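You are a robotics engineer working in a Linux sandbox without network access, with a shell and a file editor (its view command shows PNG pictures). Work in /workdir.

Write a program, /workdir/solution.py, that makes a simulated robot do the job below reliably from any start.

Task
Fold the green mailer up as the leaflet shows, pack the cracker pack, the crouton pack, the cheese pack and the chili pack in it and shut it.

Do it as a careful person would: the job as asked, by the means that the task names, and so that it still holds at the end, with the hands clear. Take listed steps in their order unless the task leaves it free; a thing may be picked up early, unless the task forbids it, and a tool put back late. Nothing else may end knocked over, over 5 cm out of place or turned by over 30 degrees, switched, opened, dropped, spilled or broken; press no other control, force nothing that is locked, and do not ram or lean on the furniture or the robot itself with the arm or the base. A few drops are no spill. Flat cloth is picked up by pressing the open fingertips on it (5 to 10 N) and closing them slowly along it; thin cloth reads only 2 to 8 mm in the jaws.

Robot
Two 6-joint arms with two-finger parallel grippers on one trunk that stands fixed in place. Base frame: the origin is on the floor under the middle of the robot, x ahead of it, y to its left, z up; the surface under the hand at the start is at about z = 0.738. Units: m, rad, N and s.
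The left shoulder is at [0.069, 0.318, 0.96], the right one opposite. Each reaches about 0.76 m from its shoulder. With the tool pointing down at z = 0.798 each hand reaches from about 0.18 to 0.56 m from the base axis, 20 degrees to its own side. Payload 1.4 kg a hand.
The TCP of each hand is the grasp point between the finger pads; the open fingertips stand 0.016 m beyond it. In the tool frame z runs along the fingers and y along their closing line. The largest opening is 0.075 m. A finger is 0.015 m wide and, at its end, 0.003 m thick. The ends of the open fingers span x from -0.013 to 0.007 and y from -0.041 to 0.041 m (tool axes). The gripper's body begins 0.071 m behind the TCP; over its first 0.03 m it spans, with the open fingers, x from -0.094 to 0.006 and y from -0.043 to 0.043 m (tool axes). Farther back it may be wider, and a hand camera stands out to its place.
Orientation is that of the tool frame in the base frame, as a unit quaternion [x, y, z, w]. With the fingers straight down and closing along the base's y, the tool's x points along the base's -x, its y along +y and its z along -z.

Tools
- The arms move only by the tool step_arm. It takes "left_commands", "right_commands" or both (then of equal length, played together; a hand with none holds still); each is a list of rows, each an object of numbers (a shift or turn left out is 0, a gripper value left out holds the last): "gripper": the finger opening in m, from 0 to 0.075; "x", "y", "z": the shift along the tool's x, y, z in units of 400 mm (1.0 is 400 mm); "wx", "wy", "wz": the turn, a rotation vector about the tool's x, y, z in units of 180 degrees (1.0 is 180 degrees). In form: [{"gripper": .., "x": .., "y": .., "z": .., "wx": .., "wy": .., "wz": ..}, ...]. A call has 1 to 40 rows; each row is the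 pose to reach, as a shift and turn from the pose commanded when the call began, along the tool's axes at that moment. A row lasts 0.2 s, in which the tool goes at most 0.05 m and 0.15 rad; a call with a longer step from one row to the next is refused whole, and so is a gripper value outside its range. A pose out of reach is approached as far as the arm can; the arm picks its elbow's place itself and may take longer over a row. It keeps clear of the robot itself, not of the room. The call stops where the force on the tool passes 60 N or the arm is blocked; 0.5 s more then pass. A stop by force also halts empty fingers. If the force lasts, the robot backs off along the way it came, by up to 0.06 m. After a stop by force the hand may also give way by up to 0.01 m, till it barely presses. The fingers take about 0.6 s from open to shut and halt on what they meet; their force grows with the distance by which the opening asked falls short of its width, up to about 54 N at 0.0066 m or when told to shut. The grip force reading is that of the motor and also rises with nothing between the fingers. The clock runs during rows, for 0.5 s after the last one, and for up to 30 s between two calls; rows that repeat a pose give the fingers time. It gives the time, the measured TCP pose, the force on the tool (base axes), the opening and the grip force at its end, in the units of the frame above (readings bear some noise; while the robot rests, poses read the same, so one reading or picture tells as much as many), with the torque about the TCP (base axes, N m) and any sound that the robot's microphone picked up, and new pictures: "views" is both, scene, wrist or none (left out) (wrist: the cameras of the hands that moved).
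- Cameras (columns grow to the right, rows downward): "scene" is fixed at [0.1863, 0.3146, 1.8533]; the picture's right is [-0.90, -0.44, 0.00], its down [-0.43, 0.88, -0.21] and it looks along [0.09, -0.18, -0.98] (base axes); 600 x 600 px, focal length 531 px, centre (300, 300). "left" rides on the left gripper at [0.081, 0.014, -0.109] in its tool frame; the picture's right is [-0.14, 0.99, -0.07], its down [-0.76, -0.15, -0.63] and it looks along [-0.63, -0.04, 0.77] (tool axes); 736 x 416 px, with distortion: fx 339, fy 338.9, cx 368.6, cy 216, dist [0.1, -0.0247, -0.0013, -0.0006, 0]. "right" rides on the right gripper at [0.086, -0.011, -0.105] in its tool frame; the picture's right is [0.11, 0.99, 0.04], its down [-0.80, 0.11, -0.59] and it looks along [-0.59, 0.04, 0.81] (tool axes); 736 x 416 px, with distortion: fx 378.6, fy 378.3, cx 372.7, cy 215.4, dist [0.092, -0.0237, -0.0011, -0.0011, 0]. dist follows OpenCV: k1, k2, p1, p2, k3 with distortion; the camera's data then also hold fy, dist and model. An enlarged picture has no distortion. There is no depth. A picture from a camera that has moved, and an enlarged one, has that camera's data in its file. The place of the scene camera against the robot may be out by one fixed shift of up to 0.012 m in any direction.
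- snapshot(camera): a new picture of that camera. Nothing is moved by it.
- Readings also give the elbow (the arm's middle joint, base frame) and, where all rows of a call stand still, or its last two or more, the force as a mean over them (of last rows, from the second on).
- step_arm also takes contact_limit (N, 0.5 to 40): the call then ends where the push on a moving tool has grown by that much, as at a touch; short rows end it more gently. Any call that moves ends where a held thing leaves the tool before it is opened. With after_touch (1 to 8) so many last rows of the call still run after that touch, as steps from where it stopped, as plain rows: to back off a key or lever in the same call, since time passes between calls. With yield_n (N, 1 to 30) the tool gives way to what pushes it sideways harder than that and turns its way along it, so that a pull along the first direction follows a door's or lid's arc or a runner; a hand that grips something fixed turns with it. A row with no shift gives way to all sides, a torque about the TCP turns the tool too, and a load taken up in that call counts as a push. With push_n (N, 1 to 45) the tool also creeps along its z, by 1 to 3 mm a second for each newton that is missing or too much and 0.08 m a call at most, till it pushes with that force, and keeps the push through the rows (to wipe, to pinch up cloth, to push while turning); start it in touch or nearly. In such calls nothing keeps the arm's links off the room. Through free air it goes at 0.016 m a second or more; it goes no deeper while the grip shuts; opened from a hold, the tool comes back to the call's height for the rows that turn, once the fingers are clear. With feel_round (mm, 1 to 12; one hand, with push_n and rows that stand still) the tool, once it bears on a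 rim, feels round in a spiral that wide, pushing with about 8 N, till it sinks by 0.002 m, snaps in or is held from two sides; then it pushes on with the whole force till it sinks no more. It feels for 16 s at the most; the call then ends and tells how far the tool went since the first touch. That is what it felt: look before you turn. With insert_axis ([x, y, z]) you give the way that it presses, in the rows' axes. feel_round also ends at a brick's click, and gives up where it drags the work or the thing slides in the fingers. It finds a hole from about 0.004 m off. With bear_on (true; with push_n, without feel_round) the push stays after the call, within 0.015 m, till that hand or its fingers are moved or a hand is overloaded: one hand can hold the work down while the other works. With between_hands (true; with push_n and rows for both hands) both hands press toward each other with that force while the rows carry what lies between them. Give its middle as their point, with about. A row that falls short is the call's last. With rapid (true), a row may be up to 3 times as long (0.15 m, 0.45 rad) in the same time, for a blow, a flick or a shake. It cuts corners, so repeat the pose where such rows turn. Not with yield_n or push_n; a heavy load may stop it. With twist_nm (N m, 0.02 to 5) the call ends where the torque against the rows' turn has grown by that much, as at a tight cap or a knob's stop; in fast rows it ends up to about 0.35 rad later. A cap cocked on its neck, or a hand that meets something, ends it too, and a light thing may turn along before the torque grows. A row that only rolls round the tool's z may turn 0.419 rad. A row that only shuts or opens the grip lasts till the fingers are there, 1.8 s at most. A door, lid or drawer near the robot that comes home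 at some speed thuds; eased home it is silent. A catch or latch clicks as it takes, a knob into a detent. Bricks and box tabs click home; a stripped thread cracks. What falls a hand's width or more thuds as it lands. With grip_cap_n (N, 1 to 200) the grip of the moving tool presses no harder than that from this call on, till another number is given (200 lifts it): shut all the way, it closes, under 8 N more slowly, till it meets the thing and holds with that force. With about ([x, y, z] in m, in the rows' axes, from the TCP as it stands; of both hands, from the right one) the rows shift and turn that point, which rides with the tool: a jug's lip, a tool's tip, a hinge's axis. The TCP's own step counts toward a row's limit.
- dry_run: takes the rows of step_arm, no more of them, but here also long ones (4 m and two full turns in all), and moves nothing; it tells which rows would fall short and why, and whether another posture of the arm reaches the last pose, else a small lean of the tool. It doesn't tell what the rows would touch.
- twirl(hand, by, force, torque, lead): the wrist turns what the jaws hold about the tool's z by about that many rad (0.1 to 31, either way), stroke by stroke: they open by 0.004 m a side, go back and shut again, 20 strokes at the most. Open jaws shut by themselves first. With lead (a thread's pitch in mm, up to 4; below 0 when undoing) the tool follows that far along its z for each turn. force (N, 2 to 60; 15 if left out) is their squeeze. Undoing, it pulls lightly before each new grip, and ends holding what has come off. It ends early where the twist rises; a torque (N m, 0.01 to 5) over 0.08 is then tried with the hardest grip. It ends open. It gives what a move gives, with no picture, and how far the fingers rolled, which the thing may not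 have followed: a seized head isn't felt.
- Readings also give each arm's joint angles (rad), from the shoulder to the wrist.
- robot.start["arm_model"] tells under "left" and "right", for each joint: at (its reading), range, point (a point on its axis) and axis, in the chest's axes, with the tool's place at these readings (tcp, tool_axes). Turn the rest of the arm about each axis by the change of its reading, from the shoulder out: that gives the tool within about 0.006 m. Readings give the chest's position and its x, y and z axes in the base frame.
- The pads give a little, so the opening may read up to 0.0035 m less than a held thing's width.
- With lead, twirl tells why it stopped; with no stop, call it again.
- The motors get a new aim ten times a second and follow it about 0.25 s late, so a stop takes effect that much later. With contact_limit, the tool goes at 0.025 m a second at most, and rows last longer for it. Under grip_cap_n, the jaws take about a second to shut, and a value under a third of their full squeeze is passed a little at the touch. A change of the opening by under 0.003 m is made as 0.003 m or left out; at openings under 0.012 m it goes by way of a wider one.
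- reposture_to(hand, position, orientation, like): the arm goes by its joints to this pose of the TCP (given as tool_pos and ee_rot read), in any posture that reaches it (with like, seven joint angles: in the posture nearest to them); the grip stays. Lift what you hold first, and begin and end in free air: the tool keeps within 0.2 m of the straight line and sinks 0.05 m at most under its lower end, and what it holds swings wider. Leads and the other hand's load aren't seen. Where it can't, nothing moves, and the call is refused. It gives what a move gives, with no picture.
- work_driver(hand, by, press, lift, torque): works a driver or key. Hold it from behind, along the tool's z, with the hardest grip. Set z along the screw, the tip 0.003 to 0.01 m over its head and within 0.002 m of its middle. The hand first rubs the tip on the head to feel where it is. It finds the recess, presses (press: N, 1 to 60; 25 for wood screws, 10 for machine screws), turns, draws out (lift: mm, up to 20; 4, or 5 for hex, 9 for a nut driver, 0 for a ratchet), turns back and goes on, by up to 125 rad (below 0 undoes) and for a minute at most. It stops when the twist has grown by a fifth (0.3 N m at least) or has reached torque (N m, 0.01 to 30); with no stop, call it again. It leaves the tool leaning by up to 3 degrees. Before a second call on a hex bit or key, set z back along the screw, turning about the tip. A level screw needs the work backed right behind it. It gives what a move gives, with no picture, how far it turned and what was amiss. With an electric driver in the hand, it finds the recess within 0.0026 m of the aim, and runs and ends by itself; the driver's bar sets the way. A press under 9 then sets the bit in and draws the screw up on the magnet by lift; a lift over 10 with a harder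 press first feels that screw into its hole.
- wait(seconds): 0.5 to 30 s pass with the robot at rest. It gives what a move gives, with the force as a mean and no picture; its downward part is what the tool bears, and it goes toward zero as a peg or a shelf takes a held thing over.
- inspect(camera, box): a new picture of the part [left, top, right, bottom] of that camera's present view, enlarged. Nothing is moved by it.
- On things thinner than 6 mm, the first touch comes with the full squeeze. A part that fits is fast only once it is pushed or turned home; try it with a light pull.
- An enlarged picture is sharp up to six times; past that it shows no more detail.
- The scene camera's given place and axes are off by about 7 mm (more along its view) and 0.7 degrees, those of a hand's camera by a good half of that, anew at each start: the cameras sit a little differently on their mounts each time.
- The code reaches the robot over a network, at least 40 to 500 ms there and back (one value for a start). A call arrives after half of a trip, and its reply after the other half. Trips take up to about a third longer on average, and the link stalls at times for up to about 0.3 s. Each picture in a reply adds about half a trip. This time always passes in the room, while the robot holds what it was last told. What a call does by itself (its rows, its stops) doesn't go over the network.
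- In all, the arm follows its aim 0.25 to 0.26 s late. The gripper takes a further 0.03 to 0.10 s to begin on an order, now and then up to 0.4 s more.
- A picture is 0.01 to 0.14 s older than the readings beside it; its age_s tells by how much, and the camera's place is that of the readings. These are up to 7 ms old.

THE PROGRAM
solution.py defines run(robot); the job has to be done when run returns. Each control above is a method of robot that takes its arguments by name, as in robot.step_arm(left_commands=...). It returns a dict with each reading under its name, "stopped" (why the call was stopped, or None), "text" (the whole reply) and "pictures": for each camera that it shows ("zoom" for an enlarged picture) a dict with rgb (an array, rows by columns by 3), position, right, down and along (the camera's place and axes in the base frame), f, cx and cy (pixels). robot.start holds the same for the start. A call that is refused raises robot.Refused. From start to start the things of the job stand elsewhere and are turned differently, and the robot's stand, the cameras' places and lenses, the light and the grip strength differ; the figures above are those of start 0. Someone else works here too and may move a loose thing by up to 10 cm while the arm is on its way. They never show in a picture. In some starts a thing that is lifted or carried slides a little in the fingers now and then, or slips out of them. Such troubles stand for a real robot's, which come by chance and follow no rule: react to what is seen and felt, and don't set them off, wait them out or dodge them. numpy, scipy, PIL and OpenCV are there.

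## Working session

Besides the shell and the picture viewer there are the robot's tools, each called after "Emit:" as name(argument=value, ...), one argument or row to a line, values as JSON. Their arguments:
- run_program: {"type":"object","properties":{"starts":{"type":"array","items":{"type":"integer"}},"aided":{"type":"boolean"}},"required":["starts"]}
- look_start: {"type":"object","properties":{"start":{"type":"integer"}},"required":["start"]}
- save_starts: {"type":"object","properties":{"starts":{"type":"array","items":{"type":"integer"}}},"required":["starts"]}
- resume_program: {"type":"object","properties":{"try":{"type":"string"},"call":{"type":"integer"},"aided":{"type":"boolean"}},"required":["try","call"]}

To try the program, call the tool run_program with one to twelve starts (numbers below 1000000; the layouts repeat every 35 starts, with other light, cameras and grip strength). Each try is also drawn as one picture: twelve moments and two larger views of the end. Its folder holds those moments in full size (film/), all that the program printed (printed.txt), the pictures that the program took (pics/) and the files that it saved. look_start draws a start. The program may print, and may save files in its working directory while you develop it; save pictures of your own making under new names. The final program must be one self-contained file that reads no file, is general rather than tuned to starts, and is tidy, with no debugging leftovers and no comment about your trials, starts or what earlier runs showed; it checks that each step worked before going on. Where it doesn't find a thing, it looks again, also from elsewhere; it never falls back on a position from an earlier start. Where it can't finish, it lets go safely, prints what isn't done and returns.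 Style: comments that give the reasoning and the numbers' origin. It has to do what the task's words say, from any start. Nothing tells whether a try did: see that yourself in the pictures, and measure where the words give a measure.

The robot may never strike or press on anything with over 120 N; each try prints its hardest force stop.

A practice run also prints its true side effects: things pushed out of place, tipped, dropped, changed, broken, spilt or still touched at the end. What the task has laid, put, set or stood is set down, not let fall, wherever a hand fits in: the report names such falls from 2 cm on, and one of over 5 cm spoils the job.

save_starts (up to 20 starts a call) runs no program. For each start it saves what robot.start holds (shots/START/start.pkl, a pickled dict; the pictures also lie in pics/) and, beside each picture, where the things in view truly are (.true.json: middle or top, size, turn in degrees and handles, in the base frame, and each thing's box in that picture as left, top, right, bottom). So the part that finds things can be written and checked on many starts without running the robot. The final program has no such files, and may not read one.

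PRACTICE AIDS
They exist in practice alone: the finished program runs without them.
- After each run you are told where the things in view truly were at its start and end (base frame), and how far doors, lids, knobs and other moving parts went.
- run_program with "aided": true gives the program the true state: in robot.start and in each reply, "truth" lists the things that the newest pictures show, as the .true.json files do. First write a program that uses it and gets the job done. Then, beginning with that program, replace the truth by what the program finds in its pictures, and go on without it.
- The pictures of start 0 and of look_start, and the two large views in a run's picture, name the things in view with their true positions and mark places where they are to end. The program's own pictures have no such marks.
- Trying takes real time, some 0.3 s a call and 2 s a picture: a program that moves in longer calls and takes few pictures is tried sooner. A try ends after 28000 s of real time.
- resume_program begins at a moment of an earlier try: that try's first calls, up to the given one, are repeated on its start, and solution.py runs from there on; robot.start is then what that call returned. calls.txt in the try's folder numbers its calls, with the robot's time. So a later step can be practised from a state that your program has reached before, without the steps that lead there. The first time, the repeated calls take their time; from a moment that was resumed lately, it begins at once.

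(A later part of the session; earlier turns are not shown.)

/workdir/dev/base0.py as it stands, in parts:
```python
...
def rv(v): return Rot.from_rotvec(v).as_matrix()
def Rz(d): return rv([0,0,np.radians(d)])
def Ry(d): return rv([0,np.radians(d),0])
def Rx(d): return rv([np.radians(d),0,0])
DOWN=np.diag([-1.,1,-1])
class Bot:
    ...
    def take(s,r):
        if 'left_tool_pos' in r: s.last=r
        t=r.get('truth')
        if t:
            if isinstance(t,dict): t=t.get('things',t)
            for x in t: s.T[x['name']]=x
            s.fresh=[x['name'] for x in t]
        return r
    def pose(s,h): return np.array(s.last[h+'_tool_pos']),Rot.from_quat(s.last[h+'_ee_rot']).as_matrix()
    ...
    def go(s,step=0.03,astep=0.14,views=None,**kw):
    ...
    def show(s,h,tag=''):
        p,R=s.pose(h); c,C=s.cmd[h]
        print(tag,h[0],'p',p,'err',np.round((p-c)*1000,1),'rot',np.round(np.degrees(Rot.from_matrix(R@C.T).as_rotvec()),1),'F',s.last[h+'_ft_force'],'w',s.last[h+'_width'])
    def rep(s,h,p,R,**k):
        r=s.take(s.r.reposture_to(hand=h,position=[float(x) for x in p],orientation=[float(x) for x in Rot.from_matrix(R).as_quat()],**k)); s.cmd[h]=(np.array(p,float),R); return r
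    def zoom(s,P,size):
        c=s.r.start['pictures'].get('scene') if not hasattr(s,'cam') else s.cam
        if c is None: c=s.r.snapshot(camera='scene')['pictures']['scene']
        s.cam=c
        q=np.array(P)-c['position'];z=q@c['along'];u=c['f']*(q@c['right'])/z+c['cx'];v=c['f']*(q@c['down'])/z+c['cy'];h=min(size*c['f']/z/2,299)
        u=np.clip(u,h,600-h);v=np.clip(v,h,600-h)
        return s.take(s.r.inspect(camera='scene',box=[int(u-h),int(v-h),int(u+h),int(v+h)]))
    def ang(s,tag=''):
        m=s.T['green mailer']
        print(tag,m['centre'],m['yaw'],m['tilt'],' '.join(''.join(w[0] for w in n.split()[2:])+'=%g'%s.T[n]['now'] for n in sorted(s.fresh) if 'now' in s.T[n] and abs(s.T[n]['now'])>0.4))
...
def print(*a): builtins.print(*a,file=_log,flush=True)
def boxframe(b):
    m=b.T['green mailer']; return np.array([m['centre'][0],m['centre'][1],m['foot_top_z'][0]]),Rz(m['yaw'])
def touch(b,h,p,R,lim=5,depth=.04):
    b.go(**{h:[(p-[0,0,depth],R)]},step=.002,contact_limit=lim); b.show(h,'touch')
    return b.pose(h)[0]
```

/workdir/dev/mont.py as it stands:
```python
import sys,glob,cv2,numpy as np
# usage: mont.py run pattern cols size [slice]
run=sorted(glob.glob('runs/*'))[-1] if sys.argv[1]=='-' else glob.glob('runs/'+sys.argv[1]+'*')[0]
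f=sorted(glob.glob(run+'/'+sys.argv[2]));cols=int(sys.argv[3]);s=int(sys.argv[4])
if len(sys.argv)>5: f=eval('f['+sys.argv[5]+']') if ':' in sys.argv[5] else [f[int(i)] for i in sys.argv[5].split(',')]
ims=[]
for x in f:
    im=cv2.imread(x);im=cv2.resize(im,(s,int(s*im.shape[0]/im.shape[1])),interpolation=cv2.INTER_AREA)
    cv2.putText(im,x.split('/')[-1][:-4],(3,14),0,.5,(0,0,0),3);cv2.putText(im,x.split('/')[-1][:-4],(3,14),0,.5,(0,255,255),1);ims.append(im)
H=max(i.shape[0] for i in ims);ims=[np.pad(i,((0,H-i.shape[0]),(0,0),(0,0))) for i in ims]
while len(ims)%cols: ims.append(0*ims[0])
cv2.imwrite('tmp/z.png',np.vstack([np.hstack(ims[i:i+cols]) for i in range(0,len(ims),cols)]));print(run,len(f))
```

```bash
cd /workdir && cat $(ls -d runs/* | tail -1)/log.txt; python3 dev/mont.py - 'pics/*zoom.png' 4 400
```

```text
   > right hand out of reach, approached as far as the arm can: row 10 (row 10: joint 4 at its end (1 is at the sho
   > stopped in row 5 (right hand): the force on the tool changed by as much as was asked; the commanded pose now l
touch r p [0.4104 0.0297 0.8341] err [0. 0. 0.] rot [0. 0. 0.] F [-1.6, -0.5, -1.0] w 0.0
press r p [0.4094 0.0293 0.8007] err [-1.  -0.4 -3.4] rot [-0.3  0.3  0.1] F [0.6, 0.3, 0.1] w 0.0
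both rows r p [0.4094 0.0293 0.8006] err [-1.  -0.4 -3.5] rot [-0.3  0.3  0.1] F [0.0, 0.2, 0.1] w 0.0
both rows r p [0.4094 0.0293 0.8007] err [-1.  -0.4 -3.4] rot [-0.3  0.3  0.1] F [0.3, 1.1, -0.6] w 0.0
left only r p [0.4094 0.0293 0.8007] err [-1.  -0.4 -3.4] rot [-0.3  0.3  0.1] F [1.8, 0.7, -0.7] w 0.0
zero rows r p [0.4094 0.0293 0.8007] err [-1.  -0.4 -3.4] rot [-0.3  0.3  0.1] F [1.1, 1.7, 0.3] w 0.0
bear r p [0.4114 0.0306 0.7584] err [  2.    1.3 -42.3] rot [ 0.6 -0.5  0.1] F [2.4, 0.3, 9.5] w 0.0
   > stopped in row 14 (left hand): the force on the tool changed by as much as was asked; the commanded pose now l
touch l p [0.4558 0.3438 0.7553] err [0. 0. 0.] rot [0. 0. 0.] F [-1.4, 0.3, 0.1] w 0.0
dz 4.443593539449009
push l p [0.4546 0.3252 0.7542] err [ 4.3 14.9  0.9] rot [ 1.5 -1.2  0.8] F [0.6, 3.3, 1.8] w 0.0
 [0.423, 0.088, 0.738] -97.0 0 
a3 l p [0.4548 0.3248 0.7557] err [ 4.5 14.6 -6.5] rot [ 2.  -1.3  0.4] F [0.7, 2.4, -1.3] w 0.0
 [0.423, 0.088, 0.738] -97.0 0 
a6 l p [0.4494 0.3124 0.7645] err [-0.8  2.7 -4.5] rot [ 0.6  0.2 -0.1] F [1.5, -0.7, -0.6] w 0.0
 [0.423, 0.088, 0.738] -97.0 0 
a10 l p [0.4496 0.3113 0.7726] err [-0.5  2.7 -5.4] rot [0.7 0.2 0. ] F [0.6, -0.6, -0.3] w 0.0
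 [0.423, 0.088, 0.738] -97.0 0 
a20 l p [0.4489 0.3054 0.7948] err [-0.6  1.8 -5.3] rot [0.4 0.4 0.1] F [0.1, -0.2, -0.7] w 0.0
 [0.423, 0.088, 0.738] -97.0 0 
 r p [0.4109 0.0308 0.7579] err [  1.5   1.5 -42.8] rot [ 0.6 -0.5  0.2] F [-0.3, -2.0, 12.6] w 0.0
released [0.423, 0.088, 0.738] -97.0 0 
5s [0.423, 0.088, 0.738] -97.0 0 
   > stopped in row 12 (left hand): the force on the tool changed by as much as was asked; the commanded pose now l
touch l p [0.4549 0.3452 0.7559] err [0. 0. 0.] rot [0. 0. 0.] F [-0.2, 0.0, 0.2] w 0.0
dz 5.043593539449054
push l p [0.4532 0.3242 0.7542] err [ 4.4 25.8  0.3] rot [ 3.9 -1.   0.6] F [0.7, 6.6, 2.7] w 0.0
 [0.423, 0.088, 0.738] -97.0 0 
a3 l p [0.4552 0.3234 0.7546] err [ 6.4 25.1 -8.2] rot [ 4.3 -1.8  0.3] F [-1.7, 5.9, 0.9] w 0.0
 [0.423, 0.088, 0.738] -97.0 0 
a6 l p [0.4482 0.2985 0.7644] err [-0.6  0.6 -5.2] rot [ 0.7  0.2 -0.4] F [0.3, -0.4, -0.8] w 0.0
 [0.423, 0.088, 0.738] -97.0 0 
a10 l p [0.4463 0.2973 0.7741] err [-2.3  0.4 -4.5] rot [ 0.4  0.5 -0.3] F [-0.9, 0.3, -0.8] w 0.0
 [0.423, 0.088, 0.738] -97.0 0 
a20 l p [0.4477 0.2936 0.7956] err [-0.4  1.2 -5.1] rot [0.4 0.4 0. ] F [0.9, -0.1, -0.4] w 0.0
 [0.423, 0.088, 0.738] -97.0 0 
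 r p [0.411  0.0308 0.7579] err [  1.6   1.5 -42.8] rot [ 0.6 -0.5  0.2] F [-0.6, -1.6, 13.3] w 0.0
released [0.423, 0.088, 0.738] -97.0 0 
5s [0.423, 0.088, 0.738] -97.0 0 
   > stopped in row 17 (left hand): the force on the tool changed by as much as was asked; the commanded pose now l
touch l p [0.4519 0.3355 0.7526] err [0. 0. 0.] rot [0. 0. 0.] F [1.2, 0.5, 2.3] w 0.0
dz -0.39999999999995595
push l p [0.4519 0.318  0.7525] err [ 3.4 22.6  1.9] rot [ 3.8 -0.2  0.5] F [1.4, 3.9, 1.7] w 0.0
 [0.423, 0.088, 0.738] -97.0 0 
a3 l p [0.4518 0.3181 0.7565] err [ 3.3 22.8 -3. ] rot [ 3.9 -0.2  0.3] F [1.2, 3.4, -1.3] w 0.0
 [0.423, 0.088, 0.738] -97.0 0 liw=0.6 low=1.1 lwt=0.7
a6 l p [0.4513 0.3174 0.7635] err [ 2.9 22.5 -2.8] rot [ 4.  -0.5  0.5] F [1.4, 3.8, -0.6] w 0.0
 [0.423, 0.088, 0.738] -97.0 0 liw=2.2 low=2.5 lwt=2.4
a10 l p [0.4513 0.3157 0.7723] err [ 3.  21.9 -3. ] rot [ 4.1 -0.4  0.5] F [1.0, 4.8, 0.4] w 0.0
 [0.423, 0.088, 0.738] -97.0 0 liw=4.8 low=3.8 lwt=5.1
a20 l p [0.4503 0.3098 0.7944] err [ 2.6 20.7 -3. ] rot [ 4.  -0.4  0.3] F [0.1, 3.6, -0.2] w 0.0
 [0.423, 0.088, 0.738] -97.0 0 liw=8.8 low=9.8 lwt=9.5
 r p [0.411  0.0308 0.7579] err [  1.6   1.5 -42.8] rot [ 0.7 -0.4  0.2] F [0.1, -1.4, 12.2] w 0.0
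released [0.423, 0.088, 0.738] -97.0 0 
5s [0.423, 0.088, 0.738] -97.0 0 
 [0.423, 0.088, 0.738] -97.0 0 
runs/008_start19 4
```

```bash
cd /workdir
cat > dev/e4.py <<'EOF'
def run(robot):
    b=Bot(robot); o,B=boxframe(b)
    W=lambda x,y,z:o+B@np.array([x,y,z])/1000
    Rr=B@Ry(35)@Rz(90)@DOWN
    b.go(right=[(W(85,40,100),Rr,0),(W(85,40,35),Rr,0)],left=[(W(-60,-140,100),DOWN,0)])
    pr=touch(b,'right',W(85,40,35),Rr)
    b.go(right=[b.cmd['right']]*12,push_n=20,bear_on=True); b.show('right','bear')
    Rl=B@DOWN
    def L(y,z,R=Rl): return (W(-55,y,z)-R@[0,0,.016],R,0)
    now=lambda:b.T['green mailer front wall']['now']
    for tgt in(30,45,60,90,90,110,130,150,170,170):
        a0=np.radians(now())
        if a0<1.3:
            y0=-64-63*np.cos(a0)-14; z0=max(-2,63*np.sin(a0)-6)
            b.go(left=[L(y0,80),L(y0,z0+8)]); b.go(left=[L(y0,z0)]*2,step=.005)
            path=[L(-64-63*np.cos(a)+18*np.clip((1.2-a)/.4,0,1),max(z0,63*np.sin(min(a,1.0))-3)) for a in np.linspace(a0,np.radians(min(tgt,70)),8)]
        else:
            b.go(left=[L(-100,80),L(-100,45)]); path=[]
        if tgt>70: path+=[L(-64-42*np.cos(a)-4*np.sin(a),42*np.sin(a)-4*np.cos(a)) for a in np.radians(np.linspace(75,tgt,6))]
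        b.go(left=path,step=.006); b.show('left','at%d'%tgt); b.ang()
        if tgt in(60,170): b.zoom(W(0,-60,30),.3)
        p,R=b.cmd['left']
        b.go(left=[(p+B@[0,-.04,.02 if tgt>100 else 0],R),L(-150,max(50,(p-o)[2]*1000-16))],step=.01); b.ang('   released'); b.take(robot.wait(seconds=10)); b.ang('   10s')
    b.take(robot.wait(seconds=30)); b.ang('   40s')
    b.zoom(W(0,-60,30),.3); b.ang()
EOF
cat dev/base0.py dev/e4.py > solution.py
```

```text
(no output)
```

Emit:
run_program(
  starts=[19],
  aided=true,
)

```text
start 19: the program ran to its end; ended at 280 s after 58 calls; force stops 0; side effects: tb box is still touched; picture: runs/009_start19/film.png
truly, at the start (base frame, m): green mailer middle [0.423, 0.088, 0.738], turned -97.0 degrees; cracker pack middle [0.495, 0.449, 0.745], turned -127.0 degrees; green mailer inside top [0.427, 0.087, 0.74], turned -97.0 degrees; crouton pack middle [0.757, 0.303, 0.745], turned -55.0 degrees; cheese pack middle [0.506, -0.262, 0.745], turned -1.0 degrees; chili pack middle [0.355, -0.306, 0.745], turned 150.0 degrees; green mailer right front ear middle [0.313, -0.028, 0.738], turned to -0.0 degrees (shut 90.0, open 0.0); green mailer right inner wall middle [0.396, -0.115, 0.738], turned to 0.0 degrees (shut 90.0, open 0.0); green mailer right wall top middle [0.401, -0.081, 0.738], turned to 0.0 degrees (shut 90.0, open 0.0); green mailer right outer wall middle [0.405, -0.046, 0.738], turned to 0.0 degrees (shut 90.0, open 0.0); green mailer front wall middle [0.328, 0.1, 0.738], turned to 0.0 degrees (shut 90.0, open 0.0); green mailer left front ear middle [0.346, 0.227, 0.738], turned to -0.0 degrees (shut 90.0, open 0.0); green mailer right back ear middle [0.5, -0.052, 0.738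], turned to 0.0 degrees (shut 90.0, open 0.0); green mailer left outer wall middle [0.44, 0.222, 0.738], turned to 0.0 degrees (shut 90.0, open 0.0); green mailer left wall top middle [0.445, 0.256, 0.738], turned to 0.0 degrees (shut 90.0, open 0.0); green mailer left inner wall middle [0.449, 0.29, 0.738], turned to 0.0 degrees (shut 90.0, open 0.0)
truly, at the end (base frame, m): green mailer middle [0.433, 0.103, 0.738], turned -100.0 degrees; cracker pack middle [0.495, 0.449, 0.745], turned -127.0 degrees; green mailer inside top [0.437, 0.102, 0.74], turned -100.0 degrees; crouton pack middle [0.757, 0.303, 0.745], turned -55.0 degrees; cheese pack middle [0.506, -0.262, 0.745], turned -1.0 degrees; chili pack middle [0.355, -0.306, 0.745], turned 150.0 degrees; green mailer right outer wall middle [0.41, -0.03, 0.738], turned to 0.0 degrees (shut 90.0, open 0.0); green mailer right back ear middle [0.504, -0.039, 0.738], turned to 0.0 degrees (shut 90.0, open 0.0); green mailer front wall middle [0.339, 0.119, 0.739], turned to 0.2 degrees (shut 90.0, open 0.0); green mailer right wall top middle [0.404, -0.064, 0.738], turned to -0.0 degrees (shut 90.0, open 0.0); green mailer back wall middle [0.527, 0.087, 0.738], turned to 0.0 degrees (shut 90.0, open 0.0); green mailer right inner wall middle [0.399, -0.098, 0.738], turned to -0.0 degrees (shut 90.0, open 0.0); green mailer left front ear middle [0.361, 0.246, 0.739], turned to -0.0 degrees (shut 90.0, open 0.0); green mailer right front ear middle [0.318, -0.008, 0.739], turned to 0.0 degrees (shut 90.0, open 0.0); green mailer right lid wing middle [0.601, -0.043, 0.738], turned to 0.0 degrees (shut 90.0, open 0.0); green mailer lid middle [0.62, 0.071, 0.738], turned to -0.0 degrees (shut 90.0, open 0.0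)
truly, parts that move: green mailer right front ear turns from 90 (shut) to 0 (open) degrees: -0 at the start, -0 to -0 on the way, 0 at the end; green mailer right inner wall turns from 90 (shut) to 0 (open) degrees: 0 at the start, 0 to 0 on the way, -0 at the end; green mailer right wall top turns from 90 (shut) to 0 (open) degrees: 0 at the start, 0 to 0 on the way, -0 at the end; green mailer right outer wall turns from 90 (shut) to 0 (open) degrees: 0 at the start, 0 to 0 on the way, 0 at the end; green mailer front wall turns from 90 (shut) to 0 (open) degrees: 0 at the start, 0 to 0.7 on the way, 0.2 at the end; green mailer left front ear turns from 90 (shut) to 0 (open) degrees: -0 at the start, -0 to -0 on the way, -0 at the end; green mailer right back ear turns from 90 (shut) to 0 (open) degrees: 0 at the start, 0 to 0 on the way, 0 at the end; green mailer left outer wall turns from 90 (shut) to 0 (open) degrees: 0 at the start, 0 to 0 on the way, 0 at the end
```

```bash
cd /workdir && cat $(ls -d runs/* | tail -1)/log.txt; python3 dev/mont.py - 'pics/*zoom.png' 4 400
```

```text
   > stopped in row 16 (right hand): the force on the tool changed by as much as was asked; the commanded pose now 
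touch r p [ 0.4517 -0.0007  0.7507] err [0. 0. 0.] rot [0. 0. 0.] F [0.9, 0.2, 0.2] w 0.0
bear r p [0.4512 0.0023 0.7498] err [-0.5  3.  -0.9] rot [ 0.   3.6 -0.7] F [-5.7, -12.1, 13.7] w 0.0
at30 l p [0.3292 0.1522 0.784 ] err [-0.7 -2.6  2.5] rot [-0.4  0.6 -0.1] F [0.1, -0.6, 0.4] w 0.0
 [0.423, 0.088, 0.738] -97.0 0 
   released [0.423, 0.088, 0.738] -97.0 0 
   10s [0.423, 0.089, 0.738] -97.0 0 
at45 l p [0.338  0.152  0.7953] err [-1.8 -1.6  0.8] rot [-0.3  0.5  0. ] F [-0.5, -0.6, -1.2] w 0.0
 [0.423, 0.09, 0.738] -97.0 0 
   released [0.423, 0.09, 0.738] -97.0 0 
   10s [0.424, 0.09, 0.738] -97.0 0 
at60 l p [0.3409 0.1518 0.8037] err [-0.8 -1.6  0.7] rot [-0.4  0.6  0. ] F [0.4, -1.1, -0.6] w 0.0
 [0.424, 0.091, 0.738] -97.0 0 
   released [0.424, 0.091, 0.738] -97.0 0 
   10s [0.424, 0.091, 0.738] -97.0 0 
at90 l p [0.3605 0.1469 0.7997] err [-1.7 -4.   4.7] rot [-0.7  0.1  0. ] F [-0.7, 0.3, -0.8] w 0.0
 [0.425, 0.092, 0.738] -98.0 0 fw=0.5
   released [0.425, 0.092, 0.738] -98.0 0 fw=0.5
   10s [0.425, 0.093, 0.738] -98.0 0 fw=0.5
at90 l p [0.3603 0.1471 0.7995] err [-1.9 -3.8  4.5] rot [-0.6  0.  -0.1] F [-0.3, 0.5, -0.6] w 0.0
 [0.426, 0.094, 0.738] -98.0 0 
   released [0.426, 0.094, 0.738] -98.0 0 
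   10s [0.426, 0.094, 0.738] -98.0 0 
at110 l p [0.3768 0.1461 0.7977] err [ 0.1 -3.   3.9] rot [-0.6  0.1  0. ] F [0.2, -0.9, 0.7] w 0.0
 [0.427, 0.095, 0.738] -98.0 0 
   released [0.427, 0.095, 0.738] -98.0 0 
   10s [0.427, 0.096, 0.738] -98.0 0 
at130 l p [0.3897 0.1442 0.7927] err [-0.2 -3.3  5. ] rot [-0.6  0.1  0. ] F [-2.0, 2.0, -0.4] w 0.0
 [0.428, 0.097, 0.738] -98.0 0 
   released [0.428, 0.097, 0.738] -98.0 0 
   10s [0.428, 0.097, 0.738] -98.0 0 
at150 l p [0.3991 0.1438 0.7827] err [-1.2 -2.4  5.2] rot [-0.4  0.3  0. ] F [-0.1, 0.9, 0.7] w 0.0
 [0.43, 0.099, 0.738] -99.0 0 fw=0.7
   released [0.43, 0.099, 0.738] -99.0 0 fw=0.7
   10s [0.431, 0.099, 0.738] -99.0 0 fw=0.7
at170 l p [0.4062 0.1423 0.7688] err [-0.3 -3.1  4.6] rot [-0.5  0.4 -0.1] F [-2.4, 1.0, 1.1] w 0.0
 [0.431, 0.1, 0.738] -100.0 0 
   released [0.431, 0.1, 0.738] -100.0 0 
   10s [0.431, 0.101, 0.738] -99.0 0 
at170 l p [0.405  0.1422 0.7687] err [-1.5 -3.2  4.5] rot [-0.6  0.3 -0.1] F [-1.1, 0.8, 0.9] w 0.0
 [0.432, 0.101, 0.738] -100.0 0 
   released [0.432, 0.102, 0.738] -100.0 0 
   10s [0.432, 0.102, 0.738] -100.0 0 
   40s [0.433, 0.103, 0.738] -100.0 0 
 [0.433, 0.103, 0.738] -100.0 0 
runs/009_start19 4
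```

```bash
cd /workdir && cat > dev/kin0.py <<'EOF'
SIDE={'left':1,'right':-1}
L0,L1,L2,L3,BEND=.02,.264,.2523,.074,.2402
WT=np.array([.044,0,.1662])
LO=np.array([-2.5,-1.536,.035,-1.536,-1.536,-2.059]);HI=np.array([2.5,2.059,3.054,1.536,1.536,2.059])
def fk(h,q,full=False):
    A=rv([0,0,q[0]]);p=np.array([.06,.3*SIDE[h],.96]);P=[p];ax=[A[:,2]]
    p=p+A@[L0,0,0]
    for L,a in((L1,q[1]),(L2,q[1]+q[2]-BEND),(L3,q[1]+q[2]+q[3])):
        P.append(p);ax.append(A[:,1]);p=p+A@[L*np.sin(a),0,L*np.cos(a)]
    R=A@rv([0,a,0]);P.append(p);ax.append(R[:,0]);R=R@rv([q[4],0,0]);P.append(p);ax.append(R[:,2]);R=R@rv([0,0,q[5]])
    t=p+R@WT
    return (t,R,np.array(ax),np.array(P)) if full else (t,R)
def ik(h,p,R):
    w=p-R@WT-[.06,.3*SIDE[h],.96];az=np.arctan2(w[1],w[0]);M=rv([0,0,-az])@R
    lat=-np.arcsin(np.clip(M[1,2],-1,1));ph=np.arctan2(M[0,2],M[2,2])%(2*np.pi);roll=np.arctan2(M[1,0],M[1,1])
    r=np.hypot(w[0],w[1])-L0-L3*np.sin(ph);z=w[2]-L3*np.cos(ph)
    c=(r*r+z*z-L1*L1-L2*L2)/(2*L1*L2);e=np.arccos(np.clip(c,-1,1))
    q2=np.arctan2(r,z)-np.arctan2(L2*np.sin(e),L1+L2*np.cos(e));q3=e+BEND
    return np.array([az,q2,q3 if c<1 else -c,ph-q2-q3,lat,roll])
def jac(h,q,pt=(0,0,0)):
    t,R,ax,P=fk(h,q,True);return np.cross(ax,t+R@pt-P).T,ax.T
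EOF
cat > dev/e5.py <<'EOF'
def run(robot):
    b=Bot(robot); o,B=boxframe(b)
    W=lambda x,y,z:o+B@np.array([x,y,z])/1000
    for h in SIDE: print(ik(h,*b.pose(h)),b.last[h+'_joint angles'])
    def dq(h,tag):
        q=ik(h,*b.pose(h));Jv,Jw=jac(h,q);tau=Jv.T@b.last[h+'_ft_force']+Jw.T@b.last[h+'_torque']
        print('%-9s'%tag,h[0],'t%.1f'%b.last['t'],'dq',((q-ik(h,*b.cmd[h]))*1000).round(0),'tau',tau.round(2),'mm',((b.pose(h)[0]-b.cmd[h][0])*1000).round(1))
    P=W(-60,0,100)
    def tour(tag,**k):
        for d in([0,0,-.03],[0,0,0],[0,.03,0],[0,0,0]):
            b.go(left=[(P+d,DOWN,0)],step=.005,**k);dq('left',tag)
        b.go(left=[b.cmd['left']]*10,**k);dq('left',' stay')
    b.go(left=[(P,DOWN,0)]);dq('left','first');tour('free')
    Rr=B@Ry(25)@Rz(90)@DOWN
    b.go(right=[(W(85,0,100),Rr,0),(W(85,0,35),Rr,0)]);dq('right','above')
    for z in(0,-15,-30):
        b.go(right=[(W(85,0,z),Rr,0)]*8,step=.005);dq('right','press')
    tour('bothrows',right=[b.cmd['right']]);dq('right','kept?')
    b.go(left=[(P+[0,0,.01],DOWN)]*5);dq('right','left only')
    b.go(right=[b.cmd['right']]*8);dq('right','zero rows')
    b.go(right=[(W(85,0,35),Rr,0)]*8);dq('right','up again')
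    b.rep('right',W(85,0,35),Rr);dq('right','rep')
    P=W(-60,0,-20)
    for d in([0,0,0],[.02,0,0],[-.02,0,0],[0,.03,0],[0,-.03,0],[0,0,.06]):
        b.go(left=[(P+d,DOWN,0)]*12,step=.005);dq('left','stiff')
EOF
cat dev/base0.py dev/kin0.py dev/e5.py > solution.py
```

```text
(no output)
```

Emit:
run_program(
  starts=[19],
  aided=true,
)

```text
start 19: the program ran to its end; ended at 80 s after 25 calls; force stops 0; side effects: the hand isn't clear of tb box; picture: runs/010_start19/film.png
truly, at the start (base frame, m): green mailer middle [0.423, 0.088, 0.738], turned -97.0 degrees; cracker pack middle [0.495, 0.449, 0.745], turned -127.0 degrees; green mailer inside top [0.427, 0.087, 0.74], turned -97.0 degrees; crouton pack middle [0.757, 0.303, 0.745], turned -55.0 degrees; cheese pack middle [0.506, -0.262, 0.745], turned -1.0 degrees; chili pack middle [0.355, -0.306, 0.745], turned 150.0 degrees; green mailer right front ear middle [0.313, -0.028, 0.738], turned to -0.0 degrees (shut 90.0, open 0.0); green mailer right inner wall middle [0.396, -0.115, 0.738], turned to 0.0 degrees (shut 90.0, open 0.0); green mailer right wall top middle [0.401, -0.081, 0.738], turned to 0.0 degrees (shut 90.0, open 0.0); green mailer right outer wall middle [0.405, -0.046, 0.738], turned to 0.0 degrees (shut 90.0, open 0.0); green mailer front wall middle [0.328, 0.1, 0.738], turned to 0.0 degrees (shut 90.0, open 0.0); green mailer left front ear middle [0.346, 0.227, 0.738], turned to -0.0 degrees (shut 90.0, open 0.0); green mailer right back ear middle [0.5, -0.052, 0.738], turned to 0.0 degrees (shut 90.0, open 0.0); green mailer left outer wall middle [0.44, 0.222, 0.738], turned to 0.0 degrees (shut 90.0, open 0.0); green mailer left wall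 top middle [0.445, 0.256, 0.738], turned to 0.0 degrees (shut 90.0, open 0.0); green mailer left inner wall middle [0.449, 0.29, 0.738], turned to 0.0 degrees (shut 90.0, open 0.0)
truly, at the end (base frame, m): green mailer middle [0.423, 0.088, 0.738], turned -97.0 degrees; cracker pack middle [0.495, 0.449, 0.745], turned -127.0 degrees; green mailer inside top [0.427, 0.088, 0.74], turned -97.0 degrees; crouton pack middle [0.757, 0.303, 0.745], turned -55.0 degrees; cheese pack middle [0.506, -0.262, 0.745], turned -1.0 degrees; chili pack middle [0.355, -0.306, 0.745], turned 150.0 degrees; green mailer right outer wall middle [0.405, -0.046, 0.738], turned to -0.0 degrees (shut 90.0, open 0.0); green mailer left outer wall middle [0.44, 0.222, 0.738], turned to 0.0 degrees (shut 90.0, open 0.0); green mailer right wall top middle [0.401, -0.08, 0.738], turned to -0.0 degrees (shut 90.0, open 0.0); green mailer right front ear middle [0.313, -0.027, 0.738], turned to -0.0 degrees (shut 90.0, open 0.0); green mailer right back ear middle [0.5, -0.052, 0.738], turned to -0.0 degrees (shut 90.0, open 0.0); green mailer left wall top middle [0.445, 0.257, 0.738], turned to -0.0 degrees (shut 90.0, open 0.0); green mailer back wall middle [0.518, 0.076, 0.738], turned to 0.0 degrees (shut 90.0, open 0.0); green mailer front wall middle [0.328, 0.1, 0.738], turned to 0.0 degrees (shut 90.0, open 0.0); green mailer left back ear middle [0.533, 0.203, 0.738], turned to 0.0 degrees (shut 90.0, open 0.0); green mailer left front ear middle [0.346, 0.228, 0.738], turned to 0.0 degrees (shut 90.0, open 0.0)
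truly, parts that move: green mailer right front ear turns from 90 (shut) to 0 (open) degrees: -0 at the start, -0 to -0 on the way, -0 at the end; green mailer right inner wall turns from 90 (shut) to 0 (open) degrees: 0 at the start, 0 to 0 on the way, -0 at the end; green mailer right wall top turns from 90 (shut) to 0 (open) degrees: 0 at the start, 0 to 0 on the way, -0 at the end; green mailer right outer wall turns from 90 (shut) to 0 (open) degrees: 0 at the start, 0 to 0 on the way, -0 at the end; green mailer front wall turns from 90 (shut) to 0 (open) degrees: 0 at the start, 0 to 0 on the way, 0 at the end; green mailer left front ear turns from 90 (shut) to 0 (open) degrees: -0 at the start, -0 to -0 on the way, 0 at the end; green mailer right back ear turns from 90 (shut) to 0 (open) degrees: 0 at the start, 0 to 0 on the way, -0 at the end; green mailer left outer wall turns from 90 (shut) to 0 (open) degrees: 0 at the start, 0 to 0 on the way, 0 at the end
```

```bash
cd /workdir && cat $(ls -d runs/* | tail -1)/log.txt
```

```text
[-0.4639  0.1449  1.6143  1.3861  0.0018 -0.4659] [0.464, 0.145, 0.0, 1.614, 1.386, 1.569, 0.466]
[ 0.5827  0.349   1.5442  1.2606 -0.0033  0.5807] [0.583, 0.351, 0.0, 1.541, 1.264, 1.567, 0.581]
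first     l t2.1 dq [ -2. -16.   8.   5.   1.  -6.] tau [-0.3   0.4   1.41  1.15  0.06  0.07] mm [-2.1 -0.4  4.6]
free      l t4.5 dq [  1. -10.  -1.   2.   1.  -3.] tau [ 0.3  -0.19  0.07  0.2  -0.15  0.03] mm [ 1.4 -0.4  4.1]
free      l t6.8 dq [ 0. 10.  3. -6.  0. -4.] tau [-0.09  0.8   0.88  0.34 -0.04  0.01] mm [-0.5  0.1 -4.5]
free      l t8.8 dq [-3.  3.  3. -2. -1. -7.] tau [ 0.   -0.08 -0.4  -0.36 -0.03 -0.01] mm [-1.1 -0.9 -1.9]
free      l t10.9 dq [  2. -11.  12. -10.   1.  -0.] tau [ 0.12  0.08  0.31  0.26 -0.06  0.03] mm [0.1 0.5 1.5]
 stay     l t13.8 dq [  2. -12.  13. -10.   1.   0.] tau [ 0.38  0.25  0.42  0.26 -0.17  0.09] mm [0.1 0.6 1.5]
above     r t16.7 dq [ 1. -3. -5.  5.  2. -0.] tau [ 0.22  0.49  0.49  0.23 -0.03  0.01] mm [1.  0.7 2.3]
press     r t20.6 dq [ -1. -31.  -4.  30. -12.  -1.] tau [-0.38 -1.95 -0.51  0.29 -0.28  0.03] mm [ 0.6  1.8 14.6]
press     r t23.7 dq [-13. -57.  -5.  58. -49.  -2.] tau [-0.81 -3.77 -0.87  0.66 -0.66  0.05] mm [ 0.8  1.9 28.5]
press     r t26.7 dq [-22. -88.  -1.  89. -76.  -1.] tau [-1.76 -6.08 -1.08  1.25 -0.93  0.02] mm [ 0.9  1.7 43. ]
bothrows  l t29.0 dq [ 2. -8. -1.  1.  1. -0.] tau [ 0.19  0.16  0.45  0.37 -0.14  0.05] mm [1.7 0.  3.4]
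bothrows  l t31.3 dq [ 1.  7.  3. -7.  1. -1.] tau [ 0.24 -0.19 -0.22 -0.08 -0.08  0.03] mm [-0.2  0.3 -3.6]
bothrows  l t33.4 dq [ -2.  12. -11.   6.  -0.  -4.] tau [-0.25 -0.   -0.24 -0.23  0.13 -0.04] mm [ 0.5 -1.1 -1.9]
bothrows  l t35.5 dq [ 1. -4. -2. -0. -0.  3.] tau [ 0.29  0.48  0.78  0.45 -0.11  0.06] mm [ 1.3 -0.1  1.9]
 stay     l t38.4 dq [ 1. -3. -3.  0. -0.  3.] tau [ 0.05  0.27  0.38  0.21 -0.05  0.08] mm [1.5 0.  1.9]
kept?     r t38.4 dq [-21. -88.  -2.  89. -76.  -0.] tau [-1.53 -5.39 -0.73  1.28 -0.91 -0.01] mm [ 1.   1.9 43. ]
left only r t40.3 dq [-21. -88.  -3.  89. -76.  -0.] tau [-1.35 -5.17 -0.65  1.25 -0.9   0.03] mm [ 1.  2. 43.]
zero rows r t42.9 dq [-22. -88.  -1.  87. -78.  -0.] tau [-1.4  -5.61 -0.74  1.34 -1.04  0.03] mm [ 1.  2. 43.]
up again  r t45.7 dq [ -5.   7.  -1.   0. -12.  -2.] tau [-0.37  0.06 -0.26 -0.22  0.12  0.03] mm [-0.3 -1.1 -2. ]
rep       r t46.9 dq [-2.  6.  1. -2. -9. -1.] tau [-0.14  0.16  0.07 -0.01  0.07 -0.05] mm [-1.  -0.3 -2.3]
stiff     l t55.2 dq [ -0. -81. -15.  96.   0.  -0.] tau [ 0.12 -5.67 -1.68  1.49  0.18  0.05] mm [ 0.8 -0.4 37.3]
stiff     l t59.3 dq [ -5. -65. -23. 163.  14.  -7.] tau [-0.02 -5.37 -1.41  1.73  0.28  0.01] mm [-16.7   0.8  37.5]
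stiff     l t64.2 dq [ 14. -74. -43.  65.  -0.  16.] tau [ 0.47 -6.45 -2.87  0.72 -0.02  0.11] mm [19.1 -0.8 37.1]
stiff     l t69.0 dq [-22. -74. -27.  74.  86. -29.] tau [-1.32 -5.27 -2.19  0.77  0.98 -0.18] mm [  2.  -25.7  37. ]
stiff     l t74.4 dq [ 29. -74. -18. 138. -66.  29.] tau [ 2.22 -5.32 -1.65  1.44 -0.92  0.33] mm [ 0.2 25.8 37.3]
stiff     l t80.3 dq [-1.  6. -2. -4. -8. -3.] tau [ 0.11  0.43  0.02 -0.24 -0.08 -0.  ] mm [ 0.7  0.7 -2.4]
```

```bash
cd /workdir
cat >> dev/kin0.py <<'EOF'
K=np.array([78,75,75,10.5,10.5,10.5])
def withF(h,p,R,F=(0,0,0),g=0,pt=(0,0,.016)):
    q=ik(h,p-R@pt,R); q=q+jac(h,q,pt)[0].T@F/K
    if (q<LO).any() or (q>HI).any(): print('LIMIT',h,q)
    return (*fk(h,q),g)
EOF
cat > dev/e4.py <<'EOF'
def run(robot):
    b=Bot(robot); o,B=boxframe(b)
    W=lambda x,y,z:o+B@np.array([x,y,z])/1000
    Rr=B@Ry(35)@Rz(90)@DOWN
    b.go(right=[(W(85,40,100),Rr,0),(W(85,40,35),Rr,0),withF('right',W(85,40,3),Rr,(0,0,-12))],left=[(W(-60,-140,100),DOWN,0)]); b.show('right')
    Rl=B@DOWN
    def L(y,z,F=(0,0,0),R=Rl): return withF('left',W(-55,y,z),R,B@F)
    now=lambda:b.T['green mailer front wall']['now']
    for tgt in(30,45,60,90,90,110,130,150,170,170):
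        a0=np.radians(now())
        if a0<1.2:
            y0=-64-63*np.cos(a0); z0=max(0,63*np.sin(a0)-8)
            b.go(left=[L(y0-12,80),L(y0-12,z0+8)]); b.go(left=[L(y0-12,z0,(0,0,-3*(z0==0)))]*2+[L(y0-3,z0,(0,5*(z0==0),-2*(z0==0)))]*2,step=.005)
            path=[L(-67-63*np.cos(a),max(z0,63*np.sin(min(a,1.0))-3),(0,5*np.clip((1.0-a)/.8,0,1),0)) for a in np.linspace(a0,np.radians(min(tgt,70)),8)]
        else:
            b.go(left=[L(-100,80),L(-100,45)]); path=[]
        if tgt>70: path+=[L(-64-42*np.cos(a)-4*np.sin(a),42*np.sin(a)-4*np.cos(a)) for a in np.radians(np.linspace(75,tgt,6))]
        b.go(left=path,step=.006); b.show('left','at%d'%tgt); b.ang()
        if tgt in(60,170): b.zoom(W(0,-60,30),.3)
        p,R=b.cmd['left']
        b.go(left=[(p+B@[0,-.04,.02 if tgt>100 else 0],R),L(-150,max(50,(p-o)[2]*1000-16))],step=.01); a=now(); b.take(robot.wait(seconds=10)); print('   released',a,'10s',now())
    b.take(robot.wait(seconds=30)); b.ang('   40s')
    b.zoom(W(0,-60,30),.3); b.ang()
EOF
cat dev/base0.py dev/kin0.py dev/e4.py > solution.py
```

```text
(no output)
```

Emit:
run_program(
  starts=[19],
  aided=true,
)

```text
start 19: the program ran to its end; ended at 289 s after 56 calls; force stops 0; side effects: tb box is still touched; picture: runs/011_start19/film.png
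truly, at the start (base frame, m): green mailer middle [0.423, 0.088, 0.738], turned -97.0 degrees; cracker pack middle [0.495, 0.449, 0.745], turned -127.0 degrees; green mailer inside top [0.427, 0.087, 0.74], turned -97.0 degrees; crouton pack middle [0.757, 0.303, 0.745], turned -55.0 degrees; cheese pack middle [0.506, -0.262, 0.745], turned -1.0 degrees; chili pack middle [0.355, -0.306, 0.745], turned 150.0 degrees; green mailer right front ear middle [0.313, -0.028, 0.738], turned to -0.0 degrees (shut 90.0, open 0.0); green mailer right inner wall middle [0.396, -0.115, 0.738], turned to 0.0 degrees (shut 90.0, open 0.0); green mailer right wall top middle [0.401, -0.081, 0.738], turned to 0.0 degrees (shut 90.0, open 0.0); green mailer right outer wall middle [0.405, -0.046, 0.738], turned to 0.0 degrees (shut 90.0, open 0.0); green mailer front wall middle [0.328, 0.1, 0.738], turned to 0.0 degrees (shut 90.0, open 0.0); green mailer left front ear middle [0.346, 0.227, 0.738], turned to -0.0 degrees (shut 90.0, open 0.0); green mailer right back ear middle [0.5, -0.052, 0.738], turned to 0.0 degrees (shut 90.0, open 0.0); green mailer left outer wall middle [0.44, 0.222, 0.738], turned to 0.0 degrees (shut 90.0, open 0.0); green mailer left wall top middle [0.445, 0.256, 0.738], turned to 0.0 degrees (shut 90.0, open 0.0); green mailer left inner wall middle [0.449, 0.29, 0.738], turned to 0.0 degrees (shut 90.0, open 0.0)
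truly, at the end (base frame, m): green mailer middle [0.434, 0.091, 0.738], turned -103.0 degrees; cracker pack middle [0.495, 0.449, 0.745], turned -127.0 degrees; green mailer inside top [0.438, 0.09, 0.74], turned -103.0 degrees; crouton pack middle [0.757, 0.303, 0.745], turned -55.0 degrees; cheese pack middle [0.506, -0.262, 0.745], turned -1.0 degrees; chili pack middle [0.355, -0.306, 0.745], turned 150.0 degrees; green mailer right outer wall middle [0.404, -0.041, 0.739], turned to 0.3 degrees (shut 90.0, open 0.0); green mailer right back ear middle [0.497, -0.056, 0.739], turned to 0.4 degrees (shut 90.0, open 0.0); green mailer right wall top middle [0.396, -0.075, 0.739], turned to -0.0 degrees (shut 90.0, open 0.0); green mailer front wall middle [0.341, 0.112, 0.739], turned to 0.4 degrees (shut 90.0, open 0.0); green mailer right inner wall middle [0.388, -0.108, 0.739], turned to -0.0 degrees (shut 90.0, open 0.0); green mailer back wall middle [0.527, 0.069, 0.738], turned to 0.0 degrees (shut 90.0, open 0.0); green mailer right front ear middle [0.313, -0.013, 0.739], turned to 0.0 degrees (shut 90.0, open 0.0); green mailer left front ear middle [0.371, 0.237, 0.739], turned to -0.0 degrees (shut 90.0, open 0.0); green mailer right lid wing middle [0.594, -0.065, 0.739], turned to 0.4 degrees (shut 90.0, open 0.0); green mailer lid middle [0.619, 0.048, 0.738], turned to -0.0 degrees (shut 90.0, open 0.0)
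truly, parts that move: green mailer right front ear turns from 90 (shut) to 0 (open) degrees: -0 at the start, -0 to -0 on the way, 0 at the end; green mailer right inner wall turns from 90 (shut) to 0 (open) degrees: 0 at the start, 0 to 0 on the way, -0 at the end; green mailer right wall top turns from 90 (shut) to 0 (open) degrees: 0 at the start, 0 to 0 on the way, -0 at the end; green mailer right outer wall turns from 90 (shut) to 0 (open) degrees: 0 at the start, 0 to 0.4 on the way, 0.3 at the end; green mailer front wall turns from 90 (shut) to 0 (open) degrees: 0 at the start, 0 to 0.8 on the way, 0.4 at the end; green mailer left front ear turns from 90 (shut) to 0 (open) degrees: -0 at the start, -0 to -0 on the way, -0 at the end; green mailer right back ear turns from 90 (shut) to 0 (open) degrees: 0 at the start, 0 to 0.4 on the way, 0.4 at the end; green mailer left outer wall turns from 90 (shut) to 0 (open) degrees: 0 at the start, 0 to 0.2 on the way, 0 at the end
```

```bash
cd /workdir && cat $(ls -d runs/* | tail -1)/log.txt; python3 dev/mont.py - 'pics/*zoom.png' 4 400
```

```text
 r p [ 0.4419 -0.0154  0.7486] err [19.6 27.2 48.7] rot [ 7.8 -3.3  0.2] F [-1.5, -0.3, 11.9] w 0.0
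at30 l p [0.329  0.1466 0.785 ] err [-1.7 -1.7 -1.2] rot [-0.1  0.2 -0.2] F [-0.2, 0.6, 0.7] w 0.0
 [0.427, 0.089, 0.738] -99.0 0 
   released 0.4 10s 0.4
at45 l p [0.3281 0.1506 0.7952] err [-0.6 -1.7 -1.2] rot [-0.   0.1 -0.2] F [-0.2, 0.9, -0.5] w 0.0
 [0.43, 0.09, 0.738] -101.0 0 fw=0.5
   released 0.5 10s 0.5
at60 l p [0.3323 0.1544 0.8044] err [ 0.4 -0.2  1.4] rot [-0.  -0.5  0. ] F [0.0, -1.3, -0.2] w 0.0
 [0.43, 0.09, 0.738] -101.0 0 fw=0.5
   released 0.5 10s 0.5
at90 l p [0.3617 0.1504 0.7973] err [-0.5 -0.5  2.3] rot [ 0.1 -0.4 -0.1] F [-0.9, 0.5, 0.5] w 0.0
 [0.432, 0.09, 0.738] -102.0 0 fw=0.8
   released 0.8 10s 0.8
at90 l p [0.363  0.1504 0.796 ] err [ 0.8 -0.5  1. ] rot [ 0.1 -0.2  0.2] F [-2.7, 0.5, -0.2] w 0.0
 [0.434, 0.09, 0.738] -103.0 0 fw=0.7
   released 0.7 10s 0.7
at110 l p [0.3768 0.1463 0.7947] err [ 0.1 -2.8  0.9] rot [-0.2 -0.5 -0.1] F [-2.1, 0.8, 0.4] w 0.0
 [0.434, 0.09, 0.738] -103.0 0 
   released 0.3 10s 0.2
at130 l p [0.3893 0.1481 0.7887] err [-0.6  0.6  1. ] rot [ 0.1 -0.1  0. ] F [-1.0, -0.5, 1.3] w 0.0
 [0.434, 0.09, 0.738] -103.0 0 
   released -0.0 10s -0.0
at150 l p [0.3988 0.1452 0.7794] err [-1.5 -1.   1.9] rot [ 0.3 -0.2 -0.1] F [-0.3, -0.4, 0.2] w 0.0
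 [0.434, 0.09, 0.738] -103.0 0 
   released -0.0 10s -0.0
at170 l p [0.4052 0.1446 0.7646] err [-1.3 -0.8  0.4] rot [ 0.1 -0.2  0. ] F [-2.0, 1.4, 0.5] w 0.0
 [0.434, 0.09, 0.738] -103.0 0 fw=0.6
   released 0.6 10s 0.6
at170 l p [0.4056 0.1447 0.7657] err [-0.9 -0.7  1.5] rot [ 0.1 -0.3  0.2] F [-0.5, 0.3, -0.3] w 0.0
 [0.434, 0.091, 0.738] -103.0 0 
   released 0.4 10s 0.4
   40s [0.434, 0.091, 0.738] -103.0 0 
 [0.434, 0.091, 0.738] -103.0 0 
runs/011_start19 4
```

```bash
cd /workdir && cat > dev/e4.py <<'EOF'
def run(robot):
    b=Bot(robot); o,B=boxframe(b)
    W=lambda x,y,z:o+B@np.array([x,y,z])/1000
    Rr=B@Ry(45)@Rz(90)@DOWN
    b.go(right=[(W(20,40,100),Rr,0),(W(20,40,35),Rr,0),withF('right',W(10,40,3),Rr,(0,0,-3)),withF('right',W(10,40,3),Rr,(0,0,-16))],left=[(W(-60,-140,100),DOWN,0)]); b.show('right')
    Rl=B@DOWN
    def L(y,z,F=(0,0,0)): return withF('left',W(10,y,z),Rl,B@F)
    now=lambda:b.T['green mailer front wall']['now']
    def lift(tgt,f,log=True):
        a0=np.radians(now()); y0=-64-63*np.cos(a0); z0=max(0,63*np.sin(a0)-8)
        b.go(left=[L(y0-12,60),L(y0-12,z0+8)])
        if z0==0:
            b.go(left=[L(y0-12,z0,(0,0,-3))]*2+[L(y0-3,z0,(0,f,-3))]*3,step=.005); b.show('left','at edge'); out=[]
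            for a in np.radians([3,6,10,15,20,30,40,50,60,70,80,90]):
                if a>np.radians(tgt)+1e-6: break
                b.go(left=[L(-67-63*np.cos(a),63*np.sin(a),(0,f*np.cos(a)+2*np.sin(a),-f*np.sin(a)+2*np.cos(a)))],step=.004); out.append((now(),*(B.T@b.last['left_ft_force']).round(1)[1:].tolist()))
                if a>.2 and now()<2: break
            print(out)
        else:
            path=[L(y0-12,z0)]+[L(-67-63*np.cos(a),max(z0,63*np.sin(min(a,1.0))-8),(0,2,0)) for a in np.linspace(a0,np.radians(min(tgt,70)),8)] if a0<1.2 else [L(-100,80),L(-100,45)]
            if tgt>70: path+=[L(-64-45*np.cos(a)-4*np.sin(a),45*np.sin(a)-4*np.cos(a),(0,3*np.sin(a),3*np.cos(a))) for a in np.radians(np.linspace(75,tgt,6))]
            b.go(left=path,step=.006)
        b.show('left','at%d'%tgt); b.ang(); top=now()
        p,R=b.pose('left')
        b.go(left=[(p+B@[0,-.01,.01],R),(p+B@[0,-.04,.02],R),L(-150,max(60,(p-o)[2]*1000))],step=.01); a=now(); b.take(robot.wait(seconds=5)); print('   top',top,'released',a,'5s',now())
        return top
    best=None
    for tilt,f in((0,8),(10,8),(-10,8),(20,8),(0,12)):
        o,B=boxframe(b); Rl=B@Rx(tilt)@DOWN; print('== tilt',tilt,f)
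        if lift(15,f)>8 and best is None: best=(tilt,f)
        if now()>6: break
    if best:
      for tgt in(40,60,90,90,110,130,150,170,170):
        o,B=boxframe(b); Rl=B@Rx(best[0])@DOWN; lift(tgt,best[1])
    b.take(robot.wait(seconds=30)); b.ang('   35s')
    b.zoom(W(0,-60,30),.3); b.ang()
EOF
cat dev/base0.py dev/kin0.py dev/e4.py > solution.py
```

```text
(no output)
```

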